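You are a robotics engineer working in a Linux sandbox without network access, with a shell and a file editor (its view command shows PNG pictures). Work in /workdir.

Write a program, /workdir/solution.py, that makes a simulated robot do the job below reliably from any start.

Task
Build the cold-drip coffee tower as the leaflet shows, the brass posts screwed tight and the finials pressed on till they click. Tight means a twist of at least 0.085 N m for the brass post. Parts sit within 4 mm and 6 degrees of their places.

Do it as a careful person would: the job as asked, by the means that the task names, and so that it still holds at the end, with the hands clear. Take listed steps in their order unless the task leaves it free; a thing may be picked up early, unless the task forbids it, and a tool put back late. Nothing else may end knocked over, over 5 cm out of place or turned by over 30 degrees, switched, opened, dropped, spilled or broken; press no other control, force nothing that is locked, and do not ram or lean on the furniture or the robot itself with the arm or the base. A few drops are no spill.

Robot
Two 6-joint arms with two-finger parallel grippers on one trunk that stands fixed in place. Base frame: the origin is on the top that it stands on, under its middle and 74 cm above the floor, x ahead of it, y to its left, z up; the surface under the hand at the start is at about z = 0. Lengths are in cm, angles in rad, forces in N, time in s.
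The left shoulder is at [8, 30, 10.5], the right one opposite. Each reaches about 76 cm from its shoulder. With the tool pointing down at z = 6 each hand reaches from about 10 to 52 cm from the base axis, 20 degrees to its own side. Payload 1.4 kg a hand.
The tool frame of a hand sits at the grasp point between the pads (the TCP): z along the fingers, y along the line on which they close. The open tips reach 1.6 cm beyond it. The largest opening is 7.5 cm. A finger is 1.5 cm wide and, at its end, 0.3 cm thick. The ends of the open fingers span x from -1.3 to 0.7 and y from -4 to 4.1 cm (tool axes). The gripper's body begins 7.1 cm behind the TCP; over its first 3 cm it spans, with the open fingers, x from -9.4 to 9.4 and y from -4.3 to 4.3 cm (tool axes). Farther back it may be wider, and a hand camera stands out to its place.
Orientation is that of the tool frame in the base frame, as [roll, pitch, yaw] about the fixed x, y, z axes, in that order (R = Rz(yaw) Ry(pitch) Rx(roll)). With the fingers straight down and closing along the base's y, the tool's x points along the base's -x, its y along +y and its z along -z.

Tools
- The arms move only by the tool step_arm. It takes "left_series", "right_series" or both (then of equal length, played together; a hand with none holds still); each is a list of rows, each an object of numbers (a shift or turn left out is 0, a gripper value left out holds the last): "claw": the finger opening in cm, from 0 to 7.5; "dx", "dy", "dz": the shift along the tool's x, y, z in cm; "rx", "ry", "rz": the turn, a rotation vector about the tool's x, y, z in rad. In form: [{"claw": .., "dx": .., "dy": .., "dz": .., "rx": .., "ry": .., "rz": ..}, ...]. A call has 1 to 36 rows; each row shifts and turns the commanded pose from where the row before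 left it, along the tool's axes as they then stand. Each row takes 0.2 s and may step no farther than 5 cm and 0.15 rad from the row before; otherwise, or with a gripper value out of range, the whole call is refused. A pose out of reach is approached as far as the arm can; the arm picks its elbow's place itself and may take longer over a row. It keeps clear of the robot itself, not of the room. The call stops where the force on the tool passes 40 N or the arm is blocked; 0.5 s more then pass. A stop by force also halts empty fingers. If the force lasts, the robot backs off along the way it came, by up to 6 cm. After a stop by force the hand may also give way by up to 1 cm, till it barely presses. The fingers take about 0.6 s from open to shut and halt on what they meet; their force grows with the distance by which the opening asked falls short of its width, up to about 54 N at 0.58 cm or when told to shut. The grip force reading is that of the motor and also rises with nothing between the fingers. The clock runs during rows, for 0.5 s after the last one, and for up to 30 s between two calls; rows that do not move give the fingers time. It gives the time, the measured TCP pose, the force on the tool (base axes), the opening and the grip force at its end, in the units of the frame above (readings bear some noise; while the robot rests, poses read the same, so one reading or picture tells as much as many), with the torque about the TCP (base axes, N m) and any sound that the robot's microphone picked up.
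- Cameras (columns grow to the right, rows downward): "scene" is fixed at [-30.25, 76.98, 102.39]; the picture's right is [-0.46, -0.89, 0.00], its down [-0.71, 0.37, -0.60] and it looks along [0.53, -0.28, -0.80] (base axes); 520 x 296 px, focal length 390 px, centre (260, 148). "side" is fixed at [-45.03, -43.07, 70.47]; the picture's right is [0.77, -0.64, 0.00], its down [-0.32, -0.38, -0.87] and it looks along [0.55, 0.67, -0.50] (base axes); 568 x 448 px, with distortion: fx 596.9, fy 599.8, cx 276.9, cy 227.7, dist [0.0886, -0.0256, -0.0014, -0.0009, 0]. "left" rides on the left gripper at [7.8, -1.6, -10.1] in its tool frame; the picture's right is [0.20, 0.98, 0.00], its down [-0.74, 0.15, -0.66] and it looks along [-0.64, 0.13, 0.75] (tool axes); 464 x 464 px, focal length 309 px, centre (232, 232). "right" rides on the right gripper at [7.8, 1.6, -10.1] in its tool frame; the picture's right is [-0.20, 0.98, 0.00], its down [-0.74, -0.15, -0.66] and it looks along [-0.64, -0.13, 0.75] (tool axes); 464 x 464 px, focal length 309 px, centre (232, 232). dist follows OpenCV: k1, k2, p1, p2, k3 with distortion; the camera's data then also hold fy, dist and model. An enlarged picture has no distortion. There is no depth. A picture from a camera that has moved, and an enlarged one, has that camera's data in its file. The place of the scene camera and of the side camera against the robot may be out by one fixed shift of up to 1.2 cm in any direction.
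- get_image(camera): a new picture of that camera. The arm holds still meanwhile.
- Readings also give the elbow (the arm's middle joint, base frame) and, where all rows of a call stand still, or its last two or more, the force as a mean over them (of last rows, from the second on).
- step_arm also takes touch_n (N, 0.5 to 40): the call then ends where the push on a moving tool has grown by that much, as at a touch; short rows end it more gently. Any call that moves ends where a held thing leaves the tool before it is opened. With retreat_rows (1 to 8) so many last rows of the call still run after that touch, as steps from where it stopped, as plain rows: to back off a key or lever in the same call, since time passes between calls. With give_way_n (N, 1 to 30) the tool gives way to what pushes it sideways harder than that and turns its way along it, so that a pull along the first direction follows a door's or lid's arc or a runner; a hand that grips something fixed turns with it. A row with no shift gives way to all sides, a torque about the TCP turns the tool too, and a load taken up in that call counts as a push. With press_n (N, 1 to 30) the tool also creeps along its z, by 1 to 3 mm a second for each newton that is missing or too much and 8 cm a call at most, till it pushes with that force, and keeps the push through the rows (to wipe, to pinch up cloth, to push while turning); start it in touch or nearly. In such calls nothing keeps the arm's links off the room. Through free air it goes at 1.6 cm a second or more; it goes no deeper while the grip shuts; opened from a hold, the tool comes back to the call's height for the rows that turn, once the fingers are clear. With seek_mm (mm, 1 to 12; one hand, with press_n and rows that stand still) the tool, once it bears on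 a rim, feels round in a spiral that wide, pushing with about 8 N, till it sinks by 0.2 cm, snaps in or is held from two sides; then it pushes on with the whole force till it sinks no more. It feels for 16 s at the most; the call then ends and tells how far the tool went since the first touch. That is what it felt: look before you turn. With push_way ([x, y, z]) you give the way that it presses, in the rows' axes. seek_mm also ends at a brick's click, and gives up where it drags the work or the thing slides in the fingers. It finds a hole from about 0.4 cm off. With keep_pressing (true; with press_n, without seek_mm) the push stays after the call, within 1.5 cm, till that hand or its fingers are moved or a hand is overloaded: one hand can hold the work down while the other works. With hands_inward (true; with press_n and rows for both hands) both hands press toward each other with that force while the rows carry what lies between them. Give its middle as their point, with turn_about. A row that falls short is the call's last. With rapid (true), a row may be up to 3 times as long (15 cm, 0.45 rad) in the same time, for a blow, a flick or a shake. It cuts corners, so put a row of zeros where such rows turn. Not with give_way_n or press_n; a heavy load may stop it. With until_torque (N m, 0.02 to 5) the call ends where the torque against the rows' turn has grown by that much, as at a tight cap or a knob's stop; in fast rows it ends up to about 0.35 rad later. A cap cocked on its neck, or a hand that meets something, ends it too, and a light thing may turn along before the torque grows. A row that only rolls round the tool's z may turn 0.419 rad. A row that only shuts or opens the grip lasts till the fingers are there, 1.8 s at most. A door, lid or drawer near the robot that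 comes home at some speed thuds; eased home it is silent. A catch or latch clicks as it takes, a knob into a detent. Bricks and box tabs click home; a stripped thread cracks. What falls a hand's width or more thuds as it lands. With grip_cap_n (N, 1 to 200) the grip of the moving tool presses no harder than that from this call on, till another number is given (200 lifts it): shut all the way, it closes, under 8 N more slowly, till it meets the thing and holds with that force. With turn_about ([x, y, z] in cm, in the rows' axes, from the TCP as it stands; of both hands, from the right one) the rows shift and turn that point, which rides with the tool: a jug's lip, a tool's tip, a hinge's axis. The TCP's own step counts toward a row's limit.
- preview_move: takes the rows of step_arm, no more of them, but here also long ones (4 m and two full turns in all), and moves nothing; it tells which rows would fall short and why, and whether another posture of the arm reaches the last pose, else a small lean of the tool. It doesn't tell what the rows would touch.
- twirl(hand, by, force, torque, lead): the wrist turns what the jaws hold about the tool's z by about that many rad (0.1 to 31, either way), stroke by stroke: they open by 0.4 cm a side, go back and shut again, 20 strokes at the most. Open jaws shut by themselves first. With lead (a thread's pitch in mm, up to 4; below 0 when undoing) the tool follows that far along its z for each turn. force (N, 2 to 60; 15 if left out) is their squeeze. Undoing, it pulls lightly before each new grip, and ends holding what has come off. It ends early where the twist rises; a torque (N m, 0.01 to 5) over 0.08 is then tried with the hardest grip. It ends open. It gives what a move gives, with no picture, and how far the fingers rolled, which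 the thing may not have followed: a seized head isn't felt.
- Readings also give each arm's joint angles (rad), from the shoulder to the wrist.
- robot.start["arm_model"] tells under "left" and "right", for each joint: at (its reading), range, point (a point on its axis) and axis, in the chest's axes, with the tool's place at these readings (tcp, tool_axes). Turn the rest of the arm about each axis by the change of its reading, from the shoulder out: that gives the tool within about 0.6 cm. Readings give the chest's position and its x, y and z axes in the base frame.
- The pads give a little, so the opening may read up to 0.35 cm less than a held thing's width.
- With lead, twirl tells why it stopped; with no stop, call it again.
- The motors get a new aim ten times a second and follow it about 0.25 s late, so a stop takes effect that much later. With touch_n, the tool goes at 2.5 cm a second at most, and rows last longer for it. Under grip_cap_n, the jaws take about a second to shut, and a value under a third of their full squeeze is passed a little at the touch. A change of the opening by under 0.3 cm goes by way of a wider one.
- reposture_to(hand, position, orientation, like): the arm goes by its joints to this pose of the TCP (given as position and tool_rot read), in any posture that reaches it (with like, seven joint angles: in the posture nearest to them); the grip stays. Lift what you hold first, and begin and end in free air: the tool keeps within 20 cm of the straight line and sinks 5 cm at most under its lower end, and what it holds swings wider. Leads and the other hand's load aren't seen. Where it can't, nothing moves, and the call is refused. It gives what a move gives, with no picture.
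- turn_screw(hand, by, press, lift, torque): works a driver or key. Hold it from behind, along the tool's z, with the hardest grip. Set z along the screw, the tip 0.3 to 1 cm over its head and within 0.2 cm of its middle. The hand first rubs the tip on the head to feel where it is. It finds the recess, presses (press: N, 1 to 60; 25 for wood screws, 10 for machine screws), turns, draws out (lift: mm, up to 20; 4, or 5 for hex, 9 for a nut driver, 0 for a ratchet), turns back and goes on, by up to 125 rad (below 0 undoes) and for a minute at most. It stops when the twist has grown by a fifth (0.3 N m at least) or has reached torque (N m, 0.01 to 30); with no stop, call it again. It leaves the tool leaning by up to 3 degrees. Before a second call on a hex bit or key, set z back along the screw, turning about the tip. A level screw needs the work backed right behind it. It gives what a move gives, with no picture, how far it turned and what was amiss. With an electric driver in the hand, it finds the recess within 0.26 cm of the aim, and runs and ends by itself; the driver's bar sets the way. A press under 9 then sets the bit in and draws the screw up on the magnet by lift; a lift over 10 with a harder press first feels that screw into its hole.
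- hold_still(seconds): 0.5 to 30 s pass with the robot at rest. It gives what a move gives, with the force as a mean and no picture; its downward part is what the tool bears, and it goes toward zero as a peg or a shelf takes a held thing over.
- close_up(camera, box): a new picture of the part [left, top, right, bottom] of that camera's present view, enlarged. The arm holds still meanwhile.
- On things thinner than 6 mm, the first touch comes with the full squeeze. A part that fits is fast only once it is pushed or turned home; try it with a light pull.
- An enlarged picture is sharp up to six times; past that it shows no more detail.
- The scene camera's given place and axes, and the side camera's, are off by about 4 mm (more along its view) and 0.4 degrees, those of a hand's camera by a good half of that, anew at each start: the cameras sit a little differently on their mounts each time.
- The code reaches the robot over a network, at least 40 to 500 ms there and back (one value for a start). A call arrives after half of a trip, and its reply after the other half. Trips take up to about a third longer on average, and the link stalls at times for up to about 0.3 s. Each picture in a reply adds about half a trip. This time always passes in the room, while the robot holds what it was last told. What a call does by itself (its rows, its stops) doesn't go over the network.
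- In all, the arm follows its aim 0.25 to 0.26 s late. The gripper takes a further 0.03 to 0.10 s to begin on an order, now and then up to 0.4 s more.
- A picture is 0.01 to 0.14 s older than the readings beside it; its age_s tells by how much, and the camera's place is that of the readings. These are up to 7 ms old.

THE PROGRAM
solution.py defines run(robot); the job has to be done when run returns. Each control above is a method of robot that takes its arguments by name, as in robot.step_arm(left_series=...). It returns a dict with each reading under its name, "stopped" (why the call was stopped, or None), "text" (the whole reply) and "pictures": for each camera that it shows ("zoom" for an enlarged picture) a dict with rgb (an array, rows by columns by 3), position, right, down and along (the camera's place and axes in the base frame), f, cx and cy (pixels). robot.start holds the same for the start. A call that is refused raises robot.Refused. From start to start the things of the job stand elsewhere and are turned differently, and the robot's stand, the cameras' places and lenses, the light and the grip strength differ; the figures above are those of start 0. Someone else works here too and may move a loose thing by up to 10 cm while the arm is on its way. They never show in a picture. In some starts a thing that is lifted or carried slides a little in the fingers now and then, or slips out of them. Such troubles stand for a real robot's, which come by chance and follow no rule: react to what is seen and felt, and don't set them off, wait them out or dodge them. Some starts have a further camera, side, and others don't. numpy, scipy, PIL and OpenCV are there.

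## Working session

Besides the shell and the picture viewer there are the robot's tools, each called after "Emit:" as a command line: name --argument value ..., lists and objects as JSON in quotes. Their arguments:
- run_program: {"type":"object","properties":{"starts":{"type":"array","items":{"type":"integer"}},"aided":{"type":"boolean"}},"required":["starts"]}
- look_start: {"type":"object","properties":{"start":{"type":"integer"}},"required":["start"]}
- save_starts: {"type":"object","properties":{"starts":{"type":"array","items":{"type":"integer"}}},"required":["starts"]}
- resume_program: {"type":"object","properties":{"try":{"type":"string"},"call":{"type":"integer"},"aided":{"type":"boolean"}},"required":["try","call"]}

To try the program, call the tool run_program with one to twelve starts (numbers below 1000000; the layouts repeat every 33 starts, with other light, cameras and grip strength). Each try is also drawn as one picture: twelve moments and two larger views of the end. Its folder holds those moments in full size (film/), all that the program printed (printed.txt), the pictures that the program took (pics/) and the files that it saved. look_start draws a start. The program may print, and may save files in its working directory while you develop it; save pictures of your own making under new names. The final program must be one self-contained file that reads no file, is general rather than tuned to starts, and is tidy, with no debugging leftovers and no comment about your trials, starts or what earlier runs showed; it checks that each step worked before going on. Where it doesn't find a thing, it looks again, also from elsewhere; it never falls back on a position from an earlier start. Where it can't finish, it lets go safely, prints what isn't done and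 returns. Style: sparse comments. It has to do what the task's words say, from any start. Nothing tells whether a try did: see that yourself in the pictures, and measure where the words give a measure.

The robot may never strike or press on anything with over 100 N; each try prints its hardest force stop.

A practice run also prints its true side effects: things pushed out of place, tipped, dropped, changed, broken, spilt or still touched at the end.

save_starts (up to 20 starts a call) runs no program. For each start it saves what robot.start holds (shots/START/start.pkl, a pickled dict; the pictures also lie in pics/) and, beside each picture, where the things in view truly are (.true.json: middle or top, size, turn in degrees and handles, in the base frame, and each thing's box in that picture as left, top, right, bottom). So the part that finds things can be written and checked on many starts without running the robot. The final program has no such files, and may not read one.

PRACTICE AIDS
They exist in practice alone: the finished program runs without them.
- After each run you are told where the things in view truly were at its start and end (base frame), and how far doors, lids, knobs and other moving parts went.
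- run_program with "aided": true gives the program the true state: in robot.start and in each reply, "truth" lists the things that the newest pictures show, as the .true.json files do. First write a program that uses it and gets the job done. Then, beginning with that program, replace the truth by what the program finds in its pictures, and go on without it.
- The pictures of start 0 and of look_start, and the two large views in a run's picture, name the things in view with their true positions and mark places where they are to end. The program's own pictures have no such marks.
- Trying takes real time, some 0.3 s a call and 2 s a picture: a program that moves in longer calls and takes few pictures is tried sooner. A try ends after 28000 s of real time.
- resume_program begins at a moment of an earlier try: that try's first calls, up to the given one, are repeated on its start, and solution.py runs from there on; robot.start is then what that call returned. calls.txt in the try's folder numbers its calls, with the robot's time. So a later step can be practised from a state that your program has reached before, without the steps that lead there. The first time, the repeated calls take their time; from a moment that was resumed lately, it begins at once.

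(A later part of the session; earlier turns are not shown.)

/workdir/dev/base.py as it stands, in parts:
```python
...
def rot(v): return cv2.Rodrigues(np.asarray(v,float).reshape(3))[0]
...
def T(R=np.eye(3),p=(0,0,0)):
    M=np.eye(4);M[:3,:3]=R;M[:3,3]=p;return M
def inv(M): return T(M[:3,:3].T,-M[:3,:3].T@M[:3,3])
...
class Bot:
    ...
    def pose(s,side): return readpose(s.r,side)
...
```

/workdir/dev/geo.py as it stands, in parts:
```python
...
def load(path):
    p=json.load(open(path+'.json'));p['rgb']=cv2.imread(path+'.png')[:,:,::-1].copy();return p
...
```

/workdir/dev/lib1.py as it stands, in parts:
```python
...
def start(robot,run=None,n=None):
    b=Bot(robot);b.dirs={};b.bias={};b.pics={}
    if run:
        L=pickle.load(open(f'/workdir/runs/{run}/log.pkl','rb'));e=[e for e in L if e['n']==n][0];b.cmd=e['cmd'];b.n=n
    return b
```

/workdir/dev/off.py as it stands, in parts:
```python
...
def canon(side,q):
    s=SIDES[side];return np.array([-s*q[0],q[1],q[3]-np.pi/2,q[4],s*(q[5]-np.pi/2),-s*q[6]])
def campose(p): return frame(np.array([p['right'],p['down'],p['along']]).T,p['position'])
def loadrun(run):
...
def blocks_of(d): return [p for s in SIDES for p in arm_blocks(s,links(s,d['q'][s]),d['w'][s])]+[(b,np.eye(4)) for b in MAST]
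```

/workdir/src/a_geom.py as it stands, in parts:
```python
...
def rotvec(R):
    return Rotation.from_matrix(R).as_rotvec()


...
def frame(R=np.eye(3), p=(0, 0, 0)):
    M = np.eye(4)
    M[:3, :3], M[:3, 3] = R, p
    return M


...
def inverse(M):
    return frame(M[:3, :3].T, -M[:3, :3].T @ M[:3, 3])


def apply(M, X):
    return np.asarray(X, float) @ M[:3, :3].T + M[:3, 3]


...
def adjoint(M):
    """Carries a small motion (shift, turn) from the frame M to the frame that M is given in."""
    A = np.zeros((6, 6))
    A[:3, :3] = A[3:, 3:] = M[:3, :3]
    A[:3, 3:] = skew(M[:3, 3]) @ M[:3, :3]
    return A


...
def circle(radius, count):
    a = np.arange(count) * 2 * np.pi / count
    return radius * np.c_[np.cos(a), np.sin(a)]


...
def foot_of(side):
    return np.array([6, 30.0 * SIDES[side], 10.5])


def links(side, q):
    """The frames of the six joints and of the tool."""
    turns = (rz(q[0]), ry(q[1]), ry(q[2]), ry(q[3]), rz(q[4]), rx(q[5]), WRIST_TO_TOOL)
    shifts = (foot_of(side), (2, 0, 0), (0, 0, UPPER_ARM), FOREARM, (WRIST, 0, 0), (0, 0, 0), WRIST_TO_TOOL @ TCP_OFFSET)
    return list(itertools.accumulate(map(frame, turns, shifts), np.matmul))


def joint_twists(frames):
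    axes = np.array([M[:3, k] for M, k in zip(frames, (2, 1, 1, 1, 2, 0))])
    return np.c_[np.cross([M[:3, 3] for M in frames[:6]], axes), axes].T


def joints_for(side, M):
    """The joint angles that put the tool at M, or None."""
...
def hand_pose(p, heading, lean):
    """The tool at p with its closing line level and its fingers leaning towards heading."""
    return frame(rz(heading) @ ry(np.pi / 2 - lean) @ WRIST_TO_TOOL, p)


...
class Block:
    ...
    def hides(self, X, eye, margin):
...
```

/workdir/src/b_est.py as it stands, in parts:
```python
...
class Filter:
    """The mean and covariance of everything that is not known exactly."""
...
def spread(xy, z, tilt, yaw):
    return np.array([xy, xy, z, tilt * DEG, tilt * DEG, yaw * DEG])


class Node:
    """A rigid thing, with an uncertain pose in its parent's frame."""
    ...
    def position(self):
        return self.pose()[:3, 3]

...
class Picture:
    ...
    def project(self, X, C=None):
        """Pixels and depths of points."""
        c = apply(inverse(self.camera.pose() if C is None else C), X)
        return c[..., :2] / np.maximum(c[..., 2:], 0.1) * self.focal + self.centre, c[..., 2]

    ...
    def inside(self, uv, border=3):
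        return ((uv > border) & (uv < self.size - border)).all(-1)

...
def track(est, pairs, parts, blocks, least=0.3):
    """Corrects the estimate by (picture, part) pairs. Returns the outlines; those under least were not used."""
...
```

```bash
cd /workdir; cat > my/t4.py <<'E'
exec(open('/workdir/dev/off.py').read())
for S in map(int,sys.argv[1:]):
    pics,truth=loadrun(f'015_start{S}');out=[];t0=time.time();res=[];last={}
    L=[e for e in pickle.load(open(f'/workdir/data/015_start{S}/log.pkl','rb')) if e['r']['pics']]
    for d,e in zip(pics,L):
        if d['tag'] not in('hand','cal','small'): continue
        est=Filter();side=d['cam'];Tl=links(side,d['q'][side])[6]
        best=None
        for guess in ([last[side]] if side in last else [])+[np.zeros(6)]:
            est=Filter()
            tool=Node(est,'tool',Tl,[.8,.8,.8,.04,.04,.04]);cam=Node(est,'cam',inverse(Tl)@campose(d),[1e-4]*6,tool);est.x[:6]=guess
            parts=[Node(est,k[0],at([k[1],k[2],t['foot_top_z'][0]],np.radians(t['yaw']+90)),spread(.01,.01,.05,.3)) for k,t in truth.items()]
            p=Picture(cam,d);lines=track(est,[(p,x) for x in parts],parts,blocks_of(d))
            good=[l for l in lines if l.quality>.3];sc=sum(l.quality for l in good)
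            if best is None or sc>best[0]: best=(sc,est.x[:6].copy(),est.P[:6,:6].copy(),len(good),len(lines),tool.pose(),cam.pose())
            if len(good)>=4 and len(good)>.8*len(lines) and sc/len(good)>.6: break
        sc,x,P,ng,nl,Tt,Ct=best
        if ng>=4 and sc/ng>.6: last[side]=x*[0,0,0,1,1,1]
        res.append(dict(side=side,tag=d['tag'],q=d['q'][side],x=x,P=P,ng=ng,nl=nl,Q=sc/max(ng,1),Tl=Tl,C=campose(d),Tt=Tt,Ct=Ct,cmd=e['cmd'][side],last=e['last'],n=e['n']))
    pickle.dump(res,open(f'/workdir/my/cal{S}.pkl','wb'));print(S,len(res),time.time()-t0,sum(r['ng']>=4 and r['Q']>.6 for r in res))
E
(OMP_NUM_THREADS=1 python my/t4.py 1 3 4 6 7 13 &  OMP_NUM_THREADS=1 python my/t4.py 19 21 23 27 30 17; wait)
python - <<'E'
import pickle,numpy as np
np.set_printoptions(precision=2,suppress=True,linewidth=190)
for r in pickle.load(open('/workdir/my/cal1.pkl','rb')):
    if r['side']=='left': print(r['tag'][:3],r['q'],r['ng'],r['nl'],round(r['Q'],2),r['x'][:3]*10,np.degrees(r['x'][3:]),np.round(np.sqrt(np.diag(r['P'])[:3].max())*10,1))
E
```

```text
19 37 6.036809921264648 34
21 37 5.425658464431763 34
23 37 4.933807134628296 34
1 37 6.344594717025757 33
3 37 6.430971622467041 33
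4 37 5.9217000007629395 32
6 37 5.155573129653931 32
7 37 5.336584091186523 34
13 37 4.805405378341675 33
han [-0.26 -0.17  0.01  1.37 -0.    0.01] 5 5 0.75 [-7.04 -7.88 -9.13] [-0.13 -6.03 -1.62] 0.5
han [-0.26 -0.01 -0.01  1.5   0.01  0.  ] 7 8 0.84 [-3.61 -9.33 -2.4 ] [-0.42 -6.51 -1.54] 0.3
han [-0.96 -0.07  0.01  1.47 -0.    0.01] 5 6 0.72 [-15.09 -23.17   0.63] [-0.68 -6.06 -1.59] 0.5
han [-0.48  0.12 -0.15  1.47  0.31 -1.15] 8 8 0.78 [ 7.97 -9.91 -9.84] [ 5.16 -2.82 -3.28] 0.4
han [-0.18 -0.17  0.02  1.38  0.01 -0.02] 7 7 0.78 [-5.89 -6.31 -8.85] [-0.09 -6.06 -1.6 ] 0.4
cal [ 0.38 -0.2   0.14  1.37 -0.03  0.12] 10 10 0.78 [-3.08  7.61 -6.5 ] [-0.97 -6.45 -1.36] 0.2
cal [-0.49 -0.29  0.27  1.3   0.58 -1.04] 10 10 0.81 [  2.48  -7.53 -14.36] [ 4.36 -3.   -4.94] 0.3
cal [ 0.32 -0.49  0.07  1.32  0.03 -0.04] 4 4 0.85 [ -8.89   6.9  -15.21] [-0.19 -6.5  -1.93] 1.1
cal [ 0.07 -0.14 -0.06  1.34  0.19 -0.39] 6 6 0.77 [ -5.77   1.55 -11.05] [ 2.32 -5.75 -2.8 ] 0.4
cal [ 0.08  0.04 -0.09  1.36  0.18 -0.56] 9 9 0.76 [-4.04  0.91 -7.52] [ 3.19 -5.48 -2.61] 0.2
cal [-0.08 -0.41  0.06  1.44  0.45 -0.72] 7 7 0.77 [ -8.01  -0.74 -13.1 ] [ 3.66 -4.07 -4.74] 0.6
sma [-0.13 -0.39  0.03  1.49  0.48 -0.78] 7 7 0.75 [ -5.99  -1.28 -13.47] [ 3.85 -3.94 -4.78] 0.6
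sma [-0.09 -0.41  0.1   1.44  0.48 -0.75] 7 7 0.82 [ -5.12  -0.84 -13.36] [ 3.94 -4.27 -4.47] 0.6
sma [-0.07 -0.39  0.05  1.44  0.46 -0.73] 6 6 0.8 [ -7.25  -0.52 -13.32] [ 3.86 -4.08 -4.63] 0.7
cal [-0.24 -0.06 -0.06  1.44  0.23 -0.7 ] 9 9 0.77 [ 0.07 -7.07 -8.94] [ 3.62 -4.92 -3.06] 0.3
cal [ 0.64  0.12 -0.26  1.44 -0.14  0.48] 4 4 0.75 [ 0.51 14.46 -8.5 ] [-2.81 -5.51 -0.89] 0.5
cal [ 0.28 -0.37  0.2   1.45  0.06 -0.23] 10 10 0.8 [-5.21  5.46 -6.9 ] [ 1.23 -6.44 -2.08] 0.3
cal [-0.41 -0.35  0.15  1.4   0.29 -0.59] 9 9 0.8 [ -1.06 -11.05 -12.46] [ 3.02 -5.1  -3.42] 0.4
cal [ 0.4  -0.23  0.12  1.41 -0.03  0.16] 10 10 0.8 [-2.47  8.46 -6.76] [-1.23 -6.38 -1.39] 0.3
cal [-0.06 -0.29 -0.05  1.41  0.07 -0.13] 6 6 0.72 [ -7.68  -3.   -13.77] [ 0.6  -6.01 -2.02] 0.4
sma [-0.07 -0.29 -0.09  1.45  0.08 -0.14] 6 6 0.72 [ -8.12  -3.31 -13.79] [ 0.66 -5.95 -2.09] 0.4
sma [-0.06 -0.29 -0.06  1.43  0.08 -0.14] 6 6 0.73 [ -8.38  -3.21 -14.01] [ 0.79 -5.77 -1.94] 0.4
sma [-0.09 -0.29 -0.08  1.44  0.09 -0.16] 7 7 0.73 [ -8.37  -4.09 -13.42] [ 0.74 -5.81 -2.15] 0.4
cal [ 0.21 -0.15  0.13  1.29  0.01 -0.01] 9 9 0.8 [-3.71  3.36 -7.69] [-0.18 -6.54 -1.54] 0.2
cal [ 0.1  -0.25  0.18  1.45  0.13 -0.62] 9 9 0.8 [-3.49  0.56 -5.67] [ 3.59 -5.43 -2.48] 0.3
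cal [ 0.6  -0.24  0.16  1.35 -0.44  0.95] 10 10 0.75 [  3.57   7.79 -13.  ] [-4.73 -3.31  1.04] 0.2
cal [ 0.46 -0.36  0.19  1.38  0.12 -0.32] 7 7 0.83 [-9.4  10.11 -7.16] [ 1.84 -6.22 -2.45] 0.4
cal [ 0.44 -0.26  0.21  1.15  0.29 -0.5 ] 3 3 0.82 [-12.29   8.57  -8.  ] [ 2.73 -5.47 -3.51] 0.7
cal [-0.13 -0.43  0.32  1.16  0.16 -0.28] 8 8 0.81 [ -5.63  -3.99 -13.23] [ 1.38 -6.24 -2.75] 0.3
sma [-0.1  -0.45  0.36  1.16  0.15 -0.25] 8 8 0.8 [ -4.97  -4.43 -12.67] [ 1.34 -6.27 -2.35] 0.3
sma [-0.16 -0.46  0.36  1.16  0.16 -0.28] 8 8 0.82 [ -4.76  -5.14 -12.4 ] [ 1.47 -6.17 -2.61] 0.3
sma [-0.09 -0.42  0.34  1.16  0.14 -0.24] 8 8 0.8 [ -4.8   -4.06 -12.59] [ 1.28 -6.29 -2.31] 0.3Traceback (most recent call last):
  File "/workdir/my/t4.py", line 13, in <module>
    p=Picture(cam,d);lines=track(est,[(p,x) for x in parts],parts,blocks_of(d))
                           ~~~~~^^^^^^^^^^^^^^^^^^^^^^^^^^^^^^^^^^^^^^^^^^^^^^^
  File "<string>", line 232, in track
  File "<string>", line 228, in outlines
  File "<string>", line 145, in __init__
  File "<string>", line 164, in may_hide
KeyError: 'deck rest'
```

```bash
cd /workdir; sed -i "s/for k,t in truth.items()\]/for k,t in truth.items() if k[0] in SHAPES]/" my/t4.py; OMP_NUM_THREADS=1 python my/t4.py 27 30 17
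cat > my/t5.py <<'E'
exec(open('/workdir/dev/off.py').read())
SS=[1,3,4,6,7,13,19,21,23,27,30,17]
def readpose(r,side): return frame(Rotation.from_euler('xyz',r[side+'_tool_rot']).as_matrix(),r[side+'_position'])
def lg(M): return np.r_[M[:3,3],rotvec(M[:3,:3])]
def grav(F):
    # torque of gravity on each joint, unit masses (kg cm)
    pts=[(1,apply(F[1],[0,0,13]),1.2),(2,apply(F[2],[12,0,6]),1.0),(3,apply(F[3],[5,0,3]),.4),(4,apply(F[4],[3,0,0]),.35),(5,apply(F[6],[-4.4,0,-9]),.7)]
    tw=joint_twists(F);tau=np.zeros(6)
    for j,p,m in pts:
        f=np.array([0,0,-m]);w=np.r_[f,np.cross(p,f)];tau[:j+1]+=(w@tw)[:j+1]
    return tau
def design(r,src,terms):
    side=r['side'];
    q=r['q'] if src=='q' else joints_for(side,readpose(r['last'],side)) if src=='tool' else joints_for(side,r['C']@inverse(r['mount'])) if src=='cam' else (r['q']+joints_for(side,readpose(r['last'],side)))/2 if src=='avg' else (r['q']+joints_for(side,readpose(r['last'],side))+joints_for(side,r['C']@inverse(r['mount'])))/3
    F=links(side,q);T=F[6];A=adjoint(inverse(T));tw=A@joint_twists(F)
    y=lg(inverse(T)@r['Ct']@inverse(r['mount']))
    cols=[tw,A[:,:3],adjoint(r['mount'])];sig=[[.05]*6,[2]*3,[.25]*3+[.005]*3];names=['o%d'%i for i in range(6)]+list('xyz')+['c%d'%i for i in range(6)]
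    g=grav(F);d=np.sign(joints_for(side,r['cmd'])-q)
    if 'tilt' in terms: cols.append(A@adjoint(at(foot_of(side)))[:,3:5]);sig.append([.01]*2);names+=['tx','ty']
    if 'gain' in terms: cols.append(tw*q);sig.append([.02]*6);names+=['g%d'%i for i in range(6)]
    if 'flex' in terms: cols.append((tw*g)[:,1:]);sig.append([3e-4,3e-4,1e-3,1e-3,1e-3]);names+=['f%d'%i for i in range(1,6)]
    if 'sgn' in terms: cols.append((tw*np.tanh(g/.3))[:,1:]);sig.append([.01]*5);names+=['s%d'%i for i in range(1,6)]
    if 'dir' in terms: cols.append(tw*r['dir']);sig.append([.005]*6);names+=['d%d'%i for i in range(6)]
    if 'len' in terms:
        for j in(1,2,3): cols.append(A@adjoint(F[j])[:,:3]);sig.append([.2]*3);names+=['l%d%s'%(j,a) for a in'xyz']
    if 'sin' in terms: cols+= [tw*np.sin(q),tw*np.cos(q)];sig.append([.02]*12);names+=['sn%d'%i for i in range(6)]+['cs%d'%i for i in range(6)]
    if 'axis' in terms:
        for j in(1,2,3,4): cols.append(A@adjoint(F[j])[:,3:]);sig.append([.01]*3);names+=['a%d%s'%(j,a) for a in'xyz']
    return np.hstack(cols),np.concatenate(sig),y,names
def load(S,side='left'):
    R=[r for r in pickle.load(open(f'/workdir/my/cal{S}.pkl','rb')) if r['side']==side]
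    for a,b in zip([R[0]]+R,R): b['dir']=np.clip((b['q']-a['q'])/.01,-1,1)
    Ms=np.array([lg(inverse(R[0]['Tl'])@R[0]['C'])]);M0=inverse(R[0]['Tl'])@R[0]['C']
    m=np.mean([lg(inverse(M0)@inverse(readpose(r['last'],side))@r['C']) for r in R],0);mount=M0@frame(rot(m[3:]),m[:3])
    for r in R:r['mount']=mount
    return [r for r in R if r['ng']>=5 and r['Q']>.65]
def fit(R,src,terms,noise=(.05,.002)):
    D=[design(r,src,terms) for r in R];sig=D[0][1];W=[np.linalg.inv(r['P']+np.diag([noise[0]**2]*3+[noise[1]**2]*3)) for r in R]
    H=np.diag(sig**-2.)+sum(d[0].T@w@d[0] for d,w in zip(D,W));b=sum(d[0].T@w@d[2] for d,w in zip(D,W));x=np.linalg.solve(H,b)
    loo=np.array([d[2]-d[0]@np.linalg.solve(H-d[0].T@w@d[0],b-d[0].T@w@d[2]) for d,w in zip(D,W)])
    return x,np.sqrt(np.diag(np.linalg.inv(H))),loo,D[0][3]
if __name__=='__main__':
  RR=[load(S) for S in SS]
  for src,terms in [(s,'') for s in('q','tool','cam','avg','all')]+[('all',t) for t in('tilt','gain','flex','sgn','dir','len','sin','axis','flex dir','flex sgn dir','flex dir gain len tilt axis sgn')]:
    E=np.vstack([fit(R,src,terms.split())[2] for R in RR]);print(src,terms,np.sqrt((E**2).mean(0))*[10,10,10,57.3,57.3,57.3],np.median(abs(E),0)*1.48*[10,10,10,57.3,57.3,57.3])
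E
python my/t5.py
```

```text
27 37 7.53368878364563 26
30 37 5.019551515579224 33
17 37 5.776710033416748 34
q  [0.723 0.77  0.765 0.246 0.253 0.259] [0.68  0.766 0.668 0.204 0.238 0.218]
tool  [0.721 0.756 0.753 0.244 0.25  0.256] [0.68  0.716 0.628 0.19  0.254 0.212]
cam  [0.693 0.738 0.726 0.221 0.237 0.187] [0.611 0.769 0.584 0.145 0.238 0.17 ]
avg  [0.711 0.755 0.751 0.243 0.25  0.256] [0.687 0.763 0.619 0.189 0.249 0.209]
all  [0.681 0.737 0.735 0.23  0.24  0.215] [0.626 0.747 0.613 0.165 0.235 0.196]
all tilt [0.628 0.705 0.555 0.15  0.142 0.189] [0.469 0.71  0.389 0.113 0.099 0.193]
all gain [0.628 0.754 0.745 0.234 0.22  0.214] [0.541 0.73  0.621 0.163 0.191 0.216]
all flex [0.608 0.744 0.717 0.234 0.21  0.211] [0.505 0.705 0.581 0.176 0.181 0.203]
all sgn [0.681 0.733 0.736 0.234 0.241 0.214] [0.635 0.749 0.61  0.177 0.237 0.201]
all dir [0.61  0.554 0.728 0.224 0.242 0.16 ] [0.494 0.512 0.596 0.167 0.244 0.141]
all len [0.67  0.74  0.72  0.227 0.238 0.21 ] [0.518 0.724 0.577 0.177 0.24  0.192]
all sin [0.625 0.801 0.741 0.234 0.221 0.227] [0.527 0.742 0.62  0.167 0.189 0.218]
all axis [0.684 0.75  0.741 0.234 0.229 0.203] [0.616 0.754 0.648 0.18  0.213 0.208]
all flex dir [0.562 0.552 0.674 0.224 0.21  0.163] [0.449 0.504 0.561 0.166 0.195 0.153]
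all flex sgn dir [0.563 0.553 0.673 0.226 0.211 0.163] [0.451 0.517 0.557 0.172 0.193 0.157]
all flex dir gain len tilt axis sgn [0.498 0.486 0.459 0.134 0.128 0.122] [0.349 0.394 0.342 0.088 0.09  0.109]
```

```bash
cd /workdir; cat > my/t6.py <<'E'
__name__='x';exec(open('/workdir/my/t5.py').read())
RR=[load(S) for S in SS]
for src,terms in [('all',t) for t in('tilt dir','tilt dir flex','tilt dir gain','tilt dir len','tilt dir axis','tilt dir sgn','tilt dir sin')]+[('cam','tilt dir'),('tool','tilt dir'),('q','tilt dir'),('avg','tilt dir')]:
    E=np.vstack([fit(R,src,terms.split())[2] for R in RR]);print(src,terms,np.sqrt((E**2).mean(0))*[10,10,10,57.3,57.3,57.3],np.median(abs(E),0)*1.48*[10,10,10,57.3,57.3,57.3])
X=[fit(R,'all','tilt dir flex'.split()) for R in RR];n=X[0][3];V=np.array([x[0] for x in X]);sd=np.mean([x[1] for x in X],0)
for i,k in enumerate(n):
    s=10 if k in('x','y','z','c0','c1','c2') else 1e4 if k[0]=='f' else 1000
    print(k,np.round(V[:,i]*s,1),'mean %.1f rms %.1f sd %.1f'%(V[:,i].mean()*s,np.sqrt((V[:,i]**2).mean())*s,sd[i]*s))
# home check
for S,R,x in zip(SS,RR,X):
    st=pickle.load(open(f'/workdir/shots/{S}/start.pkl','rb'));o=[]
    for q in (joints_for('left',hand_pose([40,29.7,13.3],0,0)),canon('left',st['left_joint angles'])):
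        r=dict(R[0],q=q,dir=np.zeros(6));D=design(r,'q','tilt dir flex'.split());e=D[0]@np.where([k[0]=='c' for k in n],0,x[0]);o.append(links('left',q)[6][:3,:3]@e[:3]*10)
    print(S,st['left_position'],*o)
print(R[0]['mount'],grav(links('left',q)))
E
python my/t6.py
```

```text
all tilt dir [0.549 0.508 0.537 0.137 0.143 0.121] [0.386 0.353 0.376 0.096 0.105 0.096]
all tilt dir flex [0.522 0.478 0.472 0.134 0.133 0.122] [0.337 0.347 0.345 0.094 0.095 0.098]
all tilt dir gain [0.52  0.479 0.478 0.133 0.149 0.118] [0.369 0.346 0.382 0.089 0.096 0.099]
all tilt dir len [0.533 0.491 0.508 0.137 0.143 0.121] [0.343 0.363 0.364 0.098 0.105 0.096]
all tilt dir axis [0.551 0.508 0.532 0.14  0.138 0.122] [0.382 0.35  0.382 0.105 0.104 0.1  ]
all tilt dir sgn [0.551 0.509 0.536 0.136 0.142 0.122] [0.369 0.353 0.375 0.093 0.104 0.096]
all tilt dir sin [0.527 0.483 0.48  0.134 0.148 0.119] [0.37  0.362 0.367 0.09  0.097 0.098]
cam tilt dir [0.545 0.497 0.534 0.132 0.136 0.105] [0.389 0.343 0.36  0.083 0.094 0.076]
tool tilt dir [0.595 0.545 0.55  0.148 0.153 0.153] [0.426 0.401 0.424 0.109 0.115 0.129]
q tilt dir [0.606 0.561 0.585 0.151 0.162 0.156] [0.469 0.438 0.473 0.123 0.13  0.137]
avg tilt dir [0.587 0.541 0.556 0.147 0.154 0.151] [0.426 0.413 0.424 0.114 0.118 0.122]
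o0 [  0.2   4.3  -1.   -8.9   3.6   8.8   1.3  -0.2  -4.3   2.3  17.7 -15.8] mean 0.7 rms 8.0 sd 1.7
o1 [-15.3  -3.   13.2   3.8  -5.6   2.4   3.    1.4  13.5   1.4  11.5   7.5] mean 2.8 rms 8.4 sd 3.9
o2 [ 59.5  27.3  -6.7  10.5   2.2   1.8   2.1   6.3   5.3  17.1   3.1 -11.1] mean 9.8 rms 20.3 sd 15.4
o3 [-151.1   -9.8    9.7   -2.4   13.4   -3.7   18.5  -38.7    2.6    8.8  -22.2   52.6] mean -10.2 rms 48.7 sd 8.0
o4 [  2.  -11.4   0.9  38.1 -10.2 -22.5  -4.5   2.2  20.7  -6.7 -64.5  45.9] mean -0.8 rms 27.3 sd 1.4
o5 [-27.4 -29.1 -42.3   2.    6.8  -4.2   8.1 -21.7 -38.3   9.3 -13.6  52.8] mean -8.1 rms 26.6 sd 5.1
x [-26.8   1.9   1.1   1.5   4.7  -0.1   3.5  -7.2   1.2   5.3  -4.1  10.3] mean -0.7 rms 9.0 sd 0.4
y [-1.7  1.3  2.  -2.6 -0.4  1.9 -0.2  2.1  0.1 -0.3  5.  -3.1] mean 0.3 rms 2.2 sd 0.4
z [13.4  1.7 -3.1  1.1  1.  -0.7 -2.9  2.7  0.2  0.3  0.5 -2.3] mean 1.0 rms 4.2 sd 2.0
c0 [ 0.2 -2.1 -1.7 -0.1  0.2 -0.9 -1.5  2.4 -0.4  0.7  0.7  1.1] mean -0.1 rms 1.2 sd 0.7
c1 [ 1.1 -0.8 -0.6  2.  -0.3 -1.8 -0.4 -2.   1.2 -0.9  2.  -0.4] mean -0.1 rms 1.3 sd 1.0
c2 [ 1.8  6.1 -3.3  0.4 -0.9  6.7 -2.8  2.6 -1.2  1.5  1.7  1.4] mean 1.2 rms 3.2 sd 0.6
c3 [1.8 2.7 3.8 3.3 6.1 3.2 1.6 9.2 1.5 3.6 4.1 1.4] mean 3.5 rms 4.1 sd 1.6
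c4 [ 1.5  1.2 -0.3 -1.3  2.3 -2.1  0.1  1.1 -0.7 -2.1  1.1  2.8] mean 0.3 rms 1.6 sd 3.3
c5 [ 0.8  1.9  0.5 -1.1  2.  -1.4  1.3 -1.  -0.9 -2.2  0.2  2.4] mean 0.2 rms 1.5 sd 3.7
tx [ 1.1  3.  -0.  -0.5  0.5  0.5  3.8  1.9 -0.9 -2.5  5.2 -5.6] mean 0.5 rms 2.8 sd 1.3
ty [ -8.3 -12.7 -20.9 -14.6  -9.3 -13.3 -10.7 -12.5 -20.2 -13.2 -21.7  -8.4] mean -13.8 rms 14.6 sd 1.5
f1 [2.  1.2 0.9 0.9 1.1 1.  0.7 0.7 0.4 1.3 1.1 0.7] mean 1.0 rms 1.1 sd 0.4
f2 [-2.4 -1.7  0.8 -0.1  1.3  0.3 -1.5 -0.8 -0.1 -0.6  0.9  0.6] mean -0.3 rms 1.1 sd 1.8
f3 [13.3  7.   0.7  3.5  5.5  0.2  2.3  8.2  3.3  4.3 -0.1  2.2] mean 4.2 rms 5.6 sd 3.1
f4 [ 1.8  3.5 -0.8  5.9 10.5 11.5 -1.4  2.3 10.1  6.5  6.7  5.4] mean 5.2 rms 6.6 sd 5.7
f5 [ 0. -0.  0. -0.  0.  0.  0.  0. -0.  0. -0. -0.] mean 0.0 rms 0.0 sd 10.0
d0 [-1.9 -2.4 -2.6 -2.7 -2.8 -2.4 -2.7 -3.  -2.5 -2.2 -2.2 -2.8] mean -2.5 rms 2.5 sd 0.4
d1 [-0.8 -0.4 -0.3 -0.3 -0.3 -0.7 -0.3 -0.1 -0.4 -0.8 -0.5 -0.6] mean -0.5 rms 0.5 sd 0.4
d2 [-0.3 -0.   0.  -0.3  0.1 -0.2  0.2  0.1 -0.1 -0.3 -0.3 -0.5] mean -0.1 rms 0.2 sd 0.4
d3 [-0.2 -0.2  0.3  0.8  0.8  0.4  0.7  0.3 -0.7  0.1 -0.2 -0. ] mean 0.2 rms 0.5 sd 0.4
d4 [ 0.4 -1.3 -0.2 -0.3 -1.  -0.4 -0.  -0.6 -1.7 -1.1 -0.9 -0.5] mean -0.6 rms 0.8 sd 0.5
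d5 [ 1.1 -0.9  1.3  1.   1.2  0.6  0.9  1.3 -1.9 -0.3 -0.2  0.5] mean 0.4 rms 1.1 sd 0.5
1 [16.05, 53.68, 14.08] [-1.001 -2.787 -0.551] [-14.36   18.499   1.365]
3 [39.92, 29.67, 13.04] [-0.033 -0.511 -0.492] [-0.082 -0.51  -0.455]
4 [39.93, 29.63, 13.0] [-0.627 -0.09  -1.588] [-0.614 -0.093 -1.569]
6 [39.95, 29.65, 13.05] [-0.267  0.781  0.164] [-0.347  0.782  0.082]
7 [6.89, 56.92, 12.69] [-0.678 -0.582  1.719] [ 4.085 -5.834 -1.259]
13 [39.98, 29.64, 13.27] [ 0.009  0.915 -0.454] [ 0.021  0.927 -0.401]
19 [39.95, 29.61, 12.86] [ 0.026 -0.255 -0.241] [ 0.059 -0.249 -0.239]
21 [39.99, 29.59, 13.01] [1.249 1.332 2.43 ] [1.248 1.364 2.548]
23 [15.71, 53.66, 13.02] [-0.663  0.392  0.708] [-2.017 -1.515 -1.948]
27 [39.97, 29.63, 13.01] [ 0.092 -0.143 -1.608] [ 0.027 -0.158 -1.619]
30 [18.2, 53.02, 13.04] [-0.477 -0.474 -1.317] [ 2.212  3.286 -4.512]
17 [39.95, 29.65, 11.94] [-0.521  1.726  0.34 ] [-0.554  1.613  0.166]
[[  0.202  -0.74   -0.642   7.781]
 [  0.979   0.153   0.131  -1.674]
 [  0.001  -0.655   0.755 -10.048]
 [  0.      0.      0.      1.   ]] [ 0.    84.112 50.719  1.323  0.069  0.   ]
```

```bash
cd /workdir; cat my/m.py; python - <<'E'
import cv2,numpy as np
S=[0,1,2,3,5,8,9,11,12,14,15,16,18,20,22,24,25,26,28,29]
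ims=[cv2.putText(cv2.resize(cv2.imread(f'shots/{s}/pics/000_scene.png'),(480,273),interpolation=cv2.INTER_AREA),str(s),(5,20),0,.7,(0,0,255),2) for s in S]
cv2.imwrite('my/a.png',np.vstack([np.hstack(ims[i:i+4]) for i in range(0,20,4)]))
E
```

```text
import sys,glob,cv2,numpy as np
# usage: m.py out cols size files...
out,cols,size=sys.argv[1],int(sys.argv[2]),int(sys.argv[3]);fs=sys.argv[4:]
rows=(len(fs)+cols-1)//cols
ims=[]
for f in fs:
    im=cv2.imread(f);s=size/im.shape[1]
    im=cv2.resize(im,None,fx=s,fy=s,interpolation=cv2.INTER_AREA if s<1 else cv2.INTER_CUBIC)
    cv2.putText(im,f.split('/')[-1][:-4],(3,14),0,0.5,(0,255,255),1);ims.append(im)
h=max(i.shape[0] for i in ims)
M=np.zeros((rows*h,cols*size,3),np.uint8)
for j,im in enumerate(ims): M[j//cols*h:j//cols*h+im.shape[0],j%cols*size:j%cols*size+im.shape[1]]=im[:,:size]
cv2.imwrite(out,M)
```

View /workdir/my/a.png

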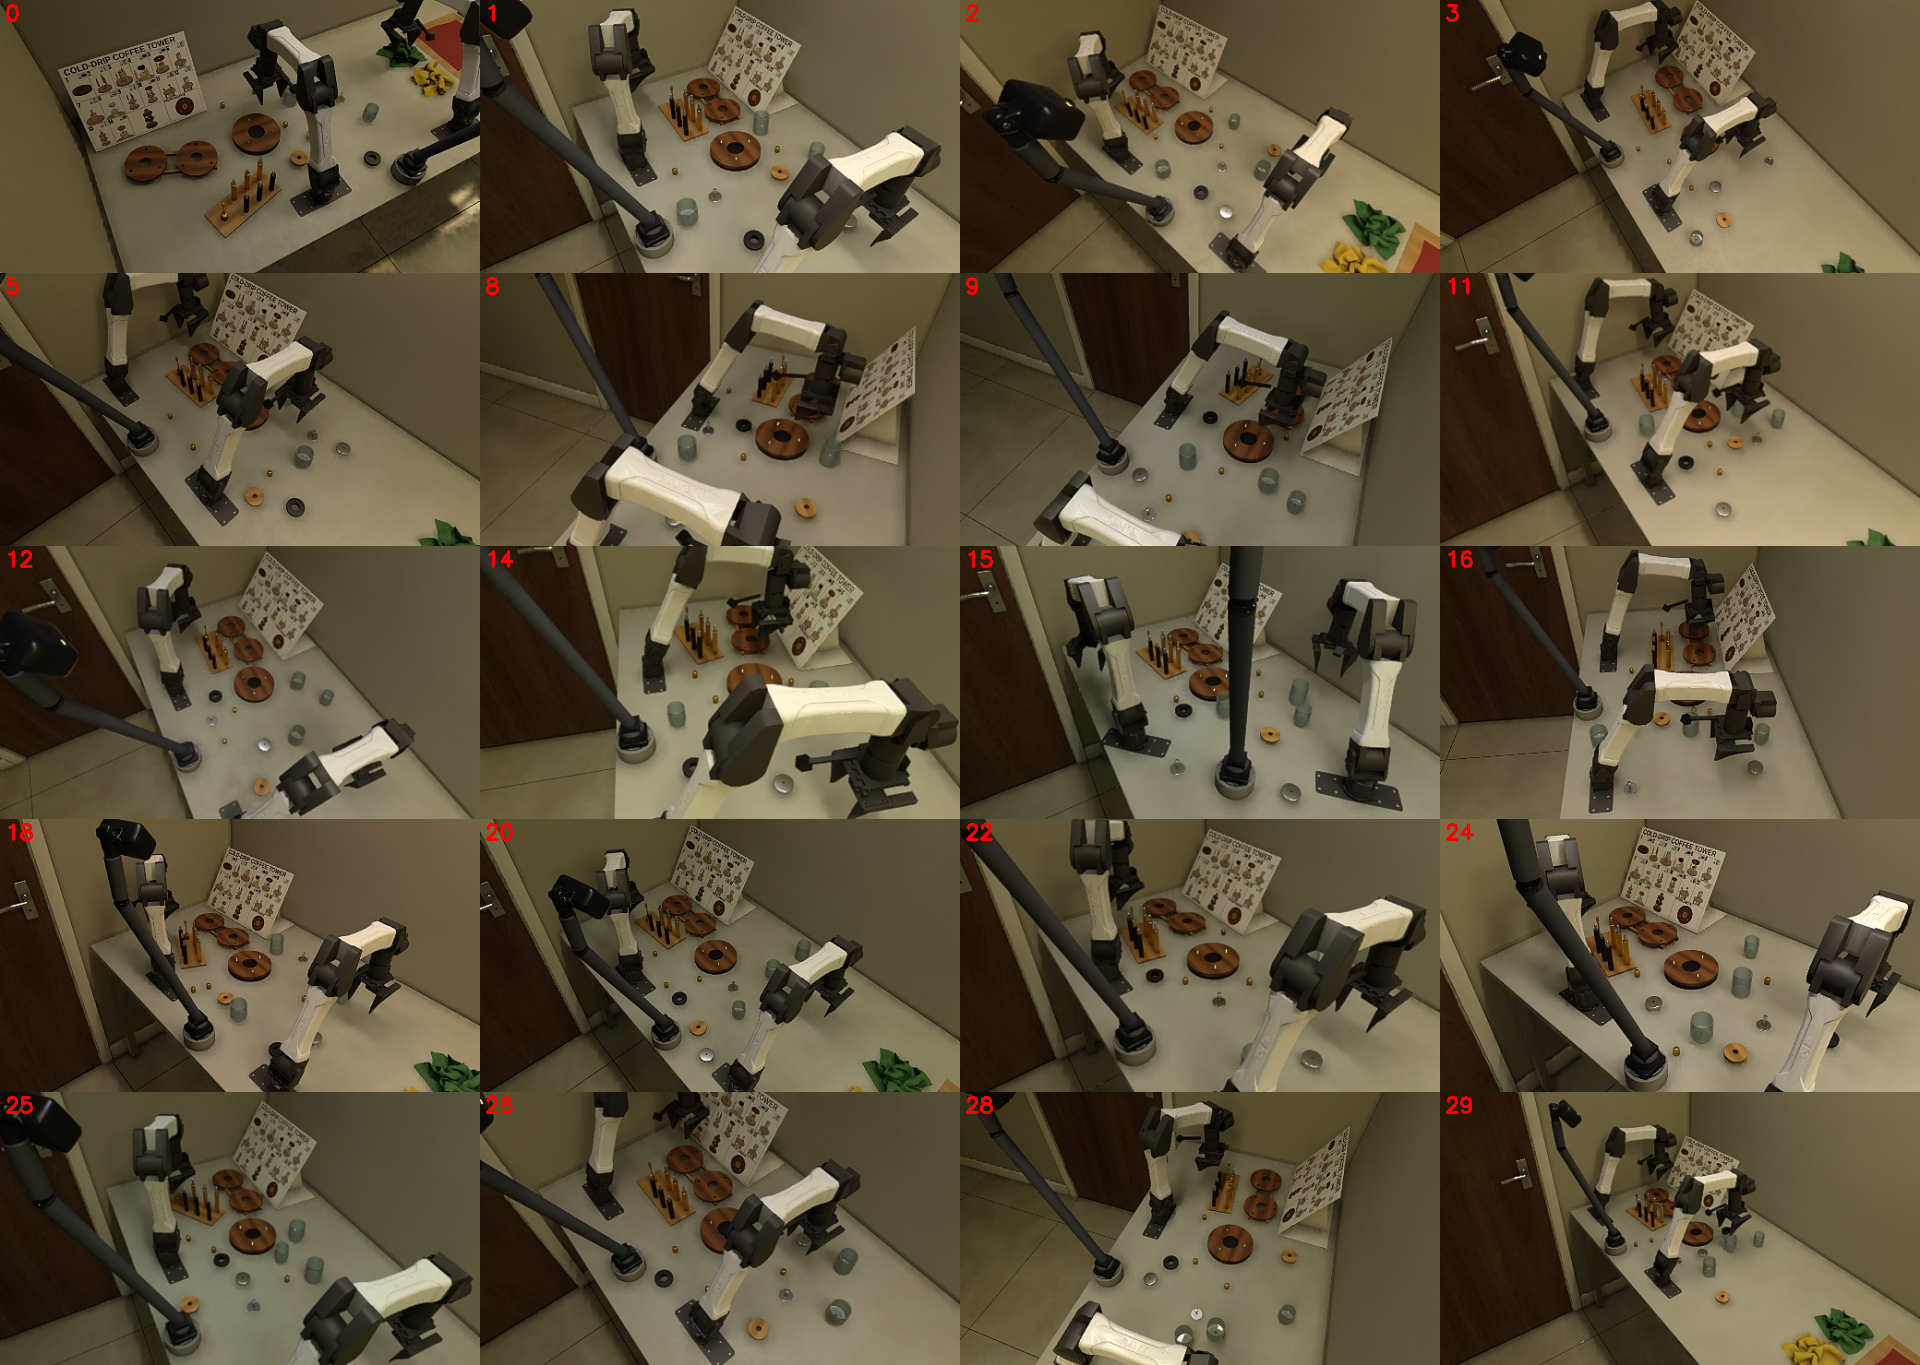

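```bash
cd /workdir; cat > my/t7.py <<'E'
exec(open('/workdir/dev/off.py').read())
kinds=['beaker','narrow','wide','collar','spreader','lid','filter','finial','valve','brass','black','deck']
rows=[]
for S in (1,3,4,6,7,13,19,21,23,27):
    pics,truth=loadrun(f'015_start{S}');row=[]
    tags=('tile',) if S in(1,4,7,19,23) else ('stile',) if S in (3,13) and any(d['tag']=='stile' for d in pics) else ('hand',)
    for k in kinds:
        best=(0,np.zeros((100,100,3),np.uint8))
        for d in pics:
            if d['tag'] not in tags: continue
            for kk,t in truth.items():
                if kk[0]!=k: continue
                c=apply(inverse(campose(d)),t['centre']);uv=c[:2]/c[2]*d['f']+[d['cx'],d['cy']];h=int(max(HEIGHT[k]/2+1.5,RADIUS[k]+1.5)*d['f']/c[2]);H,W=d['rgb'].shape[:2]
                m=min(uv[0],uv[1],W-uv[0],(H if d['tag']!='hand' else 300)-uv[1])
                if c[2]>0 and m>best[0]: best=(m,cv2.resize(cv2.getRectSubPix(d['rgb'],(2*h,2*h),tuple(map(float,uv))),(100,100),interpolation=cv2.INTER_AREA))
        row.append(best[1])
    rows.append(np.hstack(row))
im=np.vstack(rows)[:,:,::-1];cv2.imwrite('/workdir/my/a.png',(255*(im/255.)**.8).astype(np.uint8))
E
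python my/t7.py
```

```text
(no output)
```

View /workdir/my/a.png

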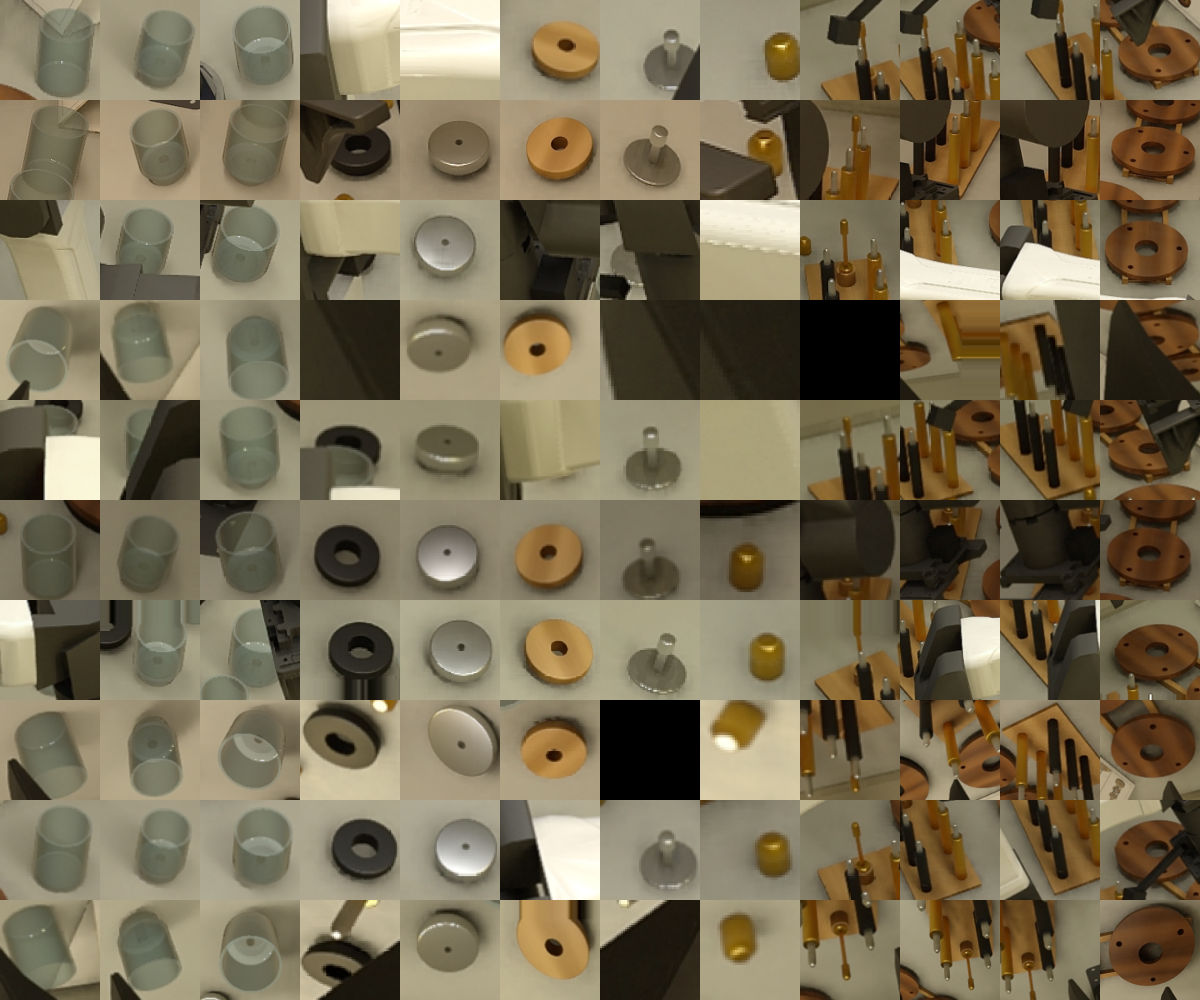

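```bash
cd /workdir; cat > my/t8.py <<'E'
__name__='x';exec(open('/workdir/my/t5.py').read())
A=[]
for S in SS:
    R=[r for r in pickle.load(open(f'/workdir/my/cal{S}.pkl','rb')) if r['side']=='left'];rows=[]
    for a,b in zip(R,R[1:]):
        q=(b['q']+joints_for('left',readpose(b['last'],'left')))/2;qa=(a['q']+joints_for('left',readpose(a['last'],'left')))/2
        c=joints_for('left',b['cmd']);ca=joints_for('left',a['cmd'])
        rows.append(np.r_[c-q,c-ca,q-qa,grav(links('left',q)),b['tag']=='small',S,q])
    A+=rows
A=np.array(A);e,dc,dq,g,sm=A[:,:6]*1e3,A[:,6:12]*1e3,A[:,12:18]*1e3,A[:,18:24],A[:,24]>0
for j in range(6):
    m=(~sm)&(abs(dc[:,j])>40);X=np.c_[np.sign(dc[m,j]),g[m,j],np.ones(m.sum()),np.sign(dc[m,j])*abs(g[m,j]),dc[m,j]/1000];x=np.linalg.lstsq(X[:,:3],e[m,j],rcond=None)[0]
    x2=np.linalg.lstsq(X,e[m,j],rcond=None)[0]
    print(j,m.sum(),x,'res',(e[m,j]-X[:,:3]@x).std().round(2),x2,(e[m,j]-X@x2).std().round(2),'g range',g[:,j].min().round(1),g[:,j].max().round(1))
    print('   per start fr',[round(np.linalg.lstsq(X[A[m,25]==S][:,[0,2]],(e[m,j]-x[1]*g[m,j])[A[m,25]==S],rcond=None)[0][0].item(),1) for S in SS])
    print('   per start b ',[round(np.linalg.lstsq(X[A[m,25]==S][:,[0,2]],(e[m,j]-x[1]*g[m,j])[A[m,25]==S],rcond=None)[0][1].item(),1) for S in SS])
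import PIL.Image,PIL.ImageDraw
im=np.full((600,1500,3),255,np.uint8)
for j in range(6):
    ox,oy=250+500*(j%3),150+300*(j//3);cv2.line(im,(ox-240,oy),(ox+240,oy),(0,0,0));cv2.line(im,(ox,oy-140),(ox,oy+140),(0,0,0));cv2.putText(im,str(j),(ox-230,oy-120),0,.7,0,2)
    for k in range(-20,21,5): cv2.line(im,(ox-4,oy-k*6),(ox+4,oy-k*6),(0,0,0))
    for i in range(len(A)): cv2.circle(im,(int(ox+np.arcsinh(dq[i,j]/4)*38),int(oy-e[i,j]*6)),2,(0,0,255) if sm[i] else (255,0,0),-1)
cv2.imwrite('/workdir/my/a.png',im)
E
python my/t8.py
cat > my/t9.py <<'E'
exec(open('/workdir/dev/off.py').read())
from collections import defaultdict
F=defaultdict(list)
for S in [1,3,4,6,7,13,19,21,23,27,30,17]:
    pics,truth=loadrun(f'015_start{S}');cal={r['n']:r for r in pickle.load(open(f'/workdir/my/cal{S}.pkl','rb'))}
    for d in pics:
        if d['tag'] not in('tile','stile','hand','cal'): continue
        n=int(d['file'].split('/')[-1][:3]);est=Filter()
        if d['tag'] in('hand','cal'):
            if cal[n]['ng']<4: continue
            cam=Node(est,'c',cal[n]['Ct'],[1e-3]*6)
        else: cam=Node(est,'c',campose(d),[.8,.8,.8,.007,.007,.007])
        parts=[Node(est,k[0],at([k[1],k[2],t['foot_top_z'][0]],np.radians(t['yaw']+90)),spread(.01,.01,.05,.3)) for k,t in truth.items() if k[0] in SHAPES]
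        p=Picture(cam,d);bl=blocks_of(d);lines=track(est,[(p,x) for x in parts],parts,bl)
        eye=cam.position();L=np.log(p.smooth+6);feat=np.dstack([L[...,0]-L[...,1],L[...,2]-L[...,1],L[...,1]])
        G=np.array([[x,y,0] for x in range(5,55,2) for y in range(-45,45,2)],float);uv,z=p.project(G);ok=p.inside(uv)&(z>2);G=G[ok];uv=uv[ok]
        for b,M in bl:
            A=inverse(M)
            if len(G): h=b.hides(apply(A,G),apply(A,eye),.5);G=G[~h];uv=uv[~h]
        if len(G)<30: continue
        T=feat[uv[:,1].astype(int),uv[:,0].astype(int)];t0=np.median(T,0);F['table',d['tag'] in('hand','cal')].append(T[::5]-t0);F['abs',d['tag'] in('hand','cal')].append([t0])
        for l in lines:
            if l.quality<.6 or len(l.uv)<.9*l.whole: continue
            k=l.part.kind;rng=np.random.default_rng(0);pts=[]
            s=max(SHAPES[k],key=lambda s:s[4]*(s[3]-s[2]+s[4]))
            a=rng.uniform(0,6.3,30);r=rng.uniform(0 if k in GLASSES else s[6]+.2,s[4]*.75,30);zz=rng.uniform(s[2],s[3],30) if s[3]-s[2]>1.5 else np.full(30,s[3])
            uv,_=p.project(apply(l.M,np.c_[r*np.cos(a),r*np.sin(a),zz]));uv=uv[p.inside(uv)]
            F[k,d['tag'] in('hand','cal')].append(feat[uv[:,1].astype(int),uv[:,0].astype(int)]-t0)
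for k in sorted(F):
    X=np.vstack(F[k]);print(k,len(F[k]),*[np.percentile(X[:,i],[5,25,50,75,95]).round(2) for i in range(3)])
E
python my/t9.py
```

```text
0 244 [1.654 0.    1.123] res 3.29 [1.2   0.    1.146 0.    1.167] 3.28 g range 0.0 0.0
   per start fr [2.0, 1.7, 1.6, 0.6, 1.5, 3.0, 1.8, 1.8, 2.2, 0.9, 1.1, 1.5]
   per start b  [2.0, 1.5, 0.5, 3.0, -0.7, 0.5, -0.5, 1.4, 0.9, -0.5, 2.2, 3.4]
1 243 [2.568 0.021 0.177] res 3.29 [0.88  0.011 0.262 0.038 1.561] 3.24 g range 6.1 81.0
   per start fr [2.0, 2.5, 2.1, 2.3, 4.6, 1.9, 2.5, 2.4, 1.2, 3.1, 3.2, 2.7]
   per start b  [0.8, -0.8, -0.0, 1.8, 0.6, 0.7, 0.1, 0.8, -1.9, -1.1, 1.4, -0.4]
2 204 [ 2.989 -0.159  6.503] res 4.61 [12.967 -0.213  9.343 -0.217  5.324] 4.54 g range 47.0 57.6
   per start fr [3.0, 2.9, 3.4, 1.5, 4.6, 1.9, 3.2, 3.3, 2.0, 2.5, 3.6, 2.9]
   per start b  [9.2, 6.8, 5.3, 3.8, 5.4, 5.9, 5.8, 3.6, 8.6, 7.4, 8.2, 7.6]
3 182 [10.761 -0.169  1.777] res 4.24 [ 3.199 -0.162  2.139  0.691 19.623] 3.59 g range 2.7 10.9
   per start fr [9.8, 10.7, 9.0, 12.1, 12.4, 12.1, 12.1, 10.2, 11.4, 8.9, 11.6, 9.9]
   per start b  [0.1, 2.1, 1.9, 1.4, 1.7, 3.1, 2.0, 5.0, 2.0, 1.9, -0.3, -0.6]
4 212 [10.964 -0.757 -0.748] res 3.25 [ 8.671 -0.125 -0.626  0.561  7.259] 3.04 g range -3.4 3.4
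   per start fr [10.2, 10.5, 10.4, 10.4, 9.2, 10.8, 12.1, 12.6, 11.2, 10.5, 12.0, 12.0]
   per start b  [-1.9, -2.0, -0.4, -1.4, 0.1, -0.7, 0.3, -1.1, -0.2, 0.9, -1.9, -0.8]
5 222 [14.492  0.     1.406] res 4.66 [11.315  0.     1.403  0.     5.008] 4.19 g range -0.0 0.0
   per start fr [14.4, 14.6, 14.0, 13.6, 15.6, 15.0, 15.3, 15.4, 15.0, 12.0, 14.1, 14.8]
   per start b  [3.1, 1.1, 1.5, 2.0, -0.4, 0.5, 2.0, 0.8, 1.2, 0.1, 1.4, 4.0]Traceback (most recent call last):
  File "/workdir/my/t9.py", line 10, in <module>
    if cal[n]['ng']<4: continue
       ~~~^^^
KeyError: 21
```

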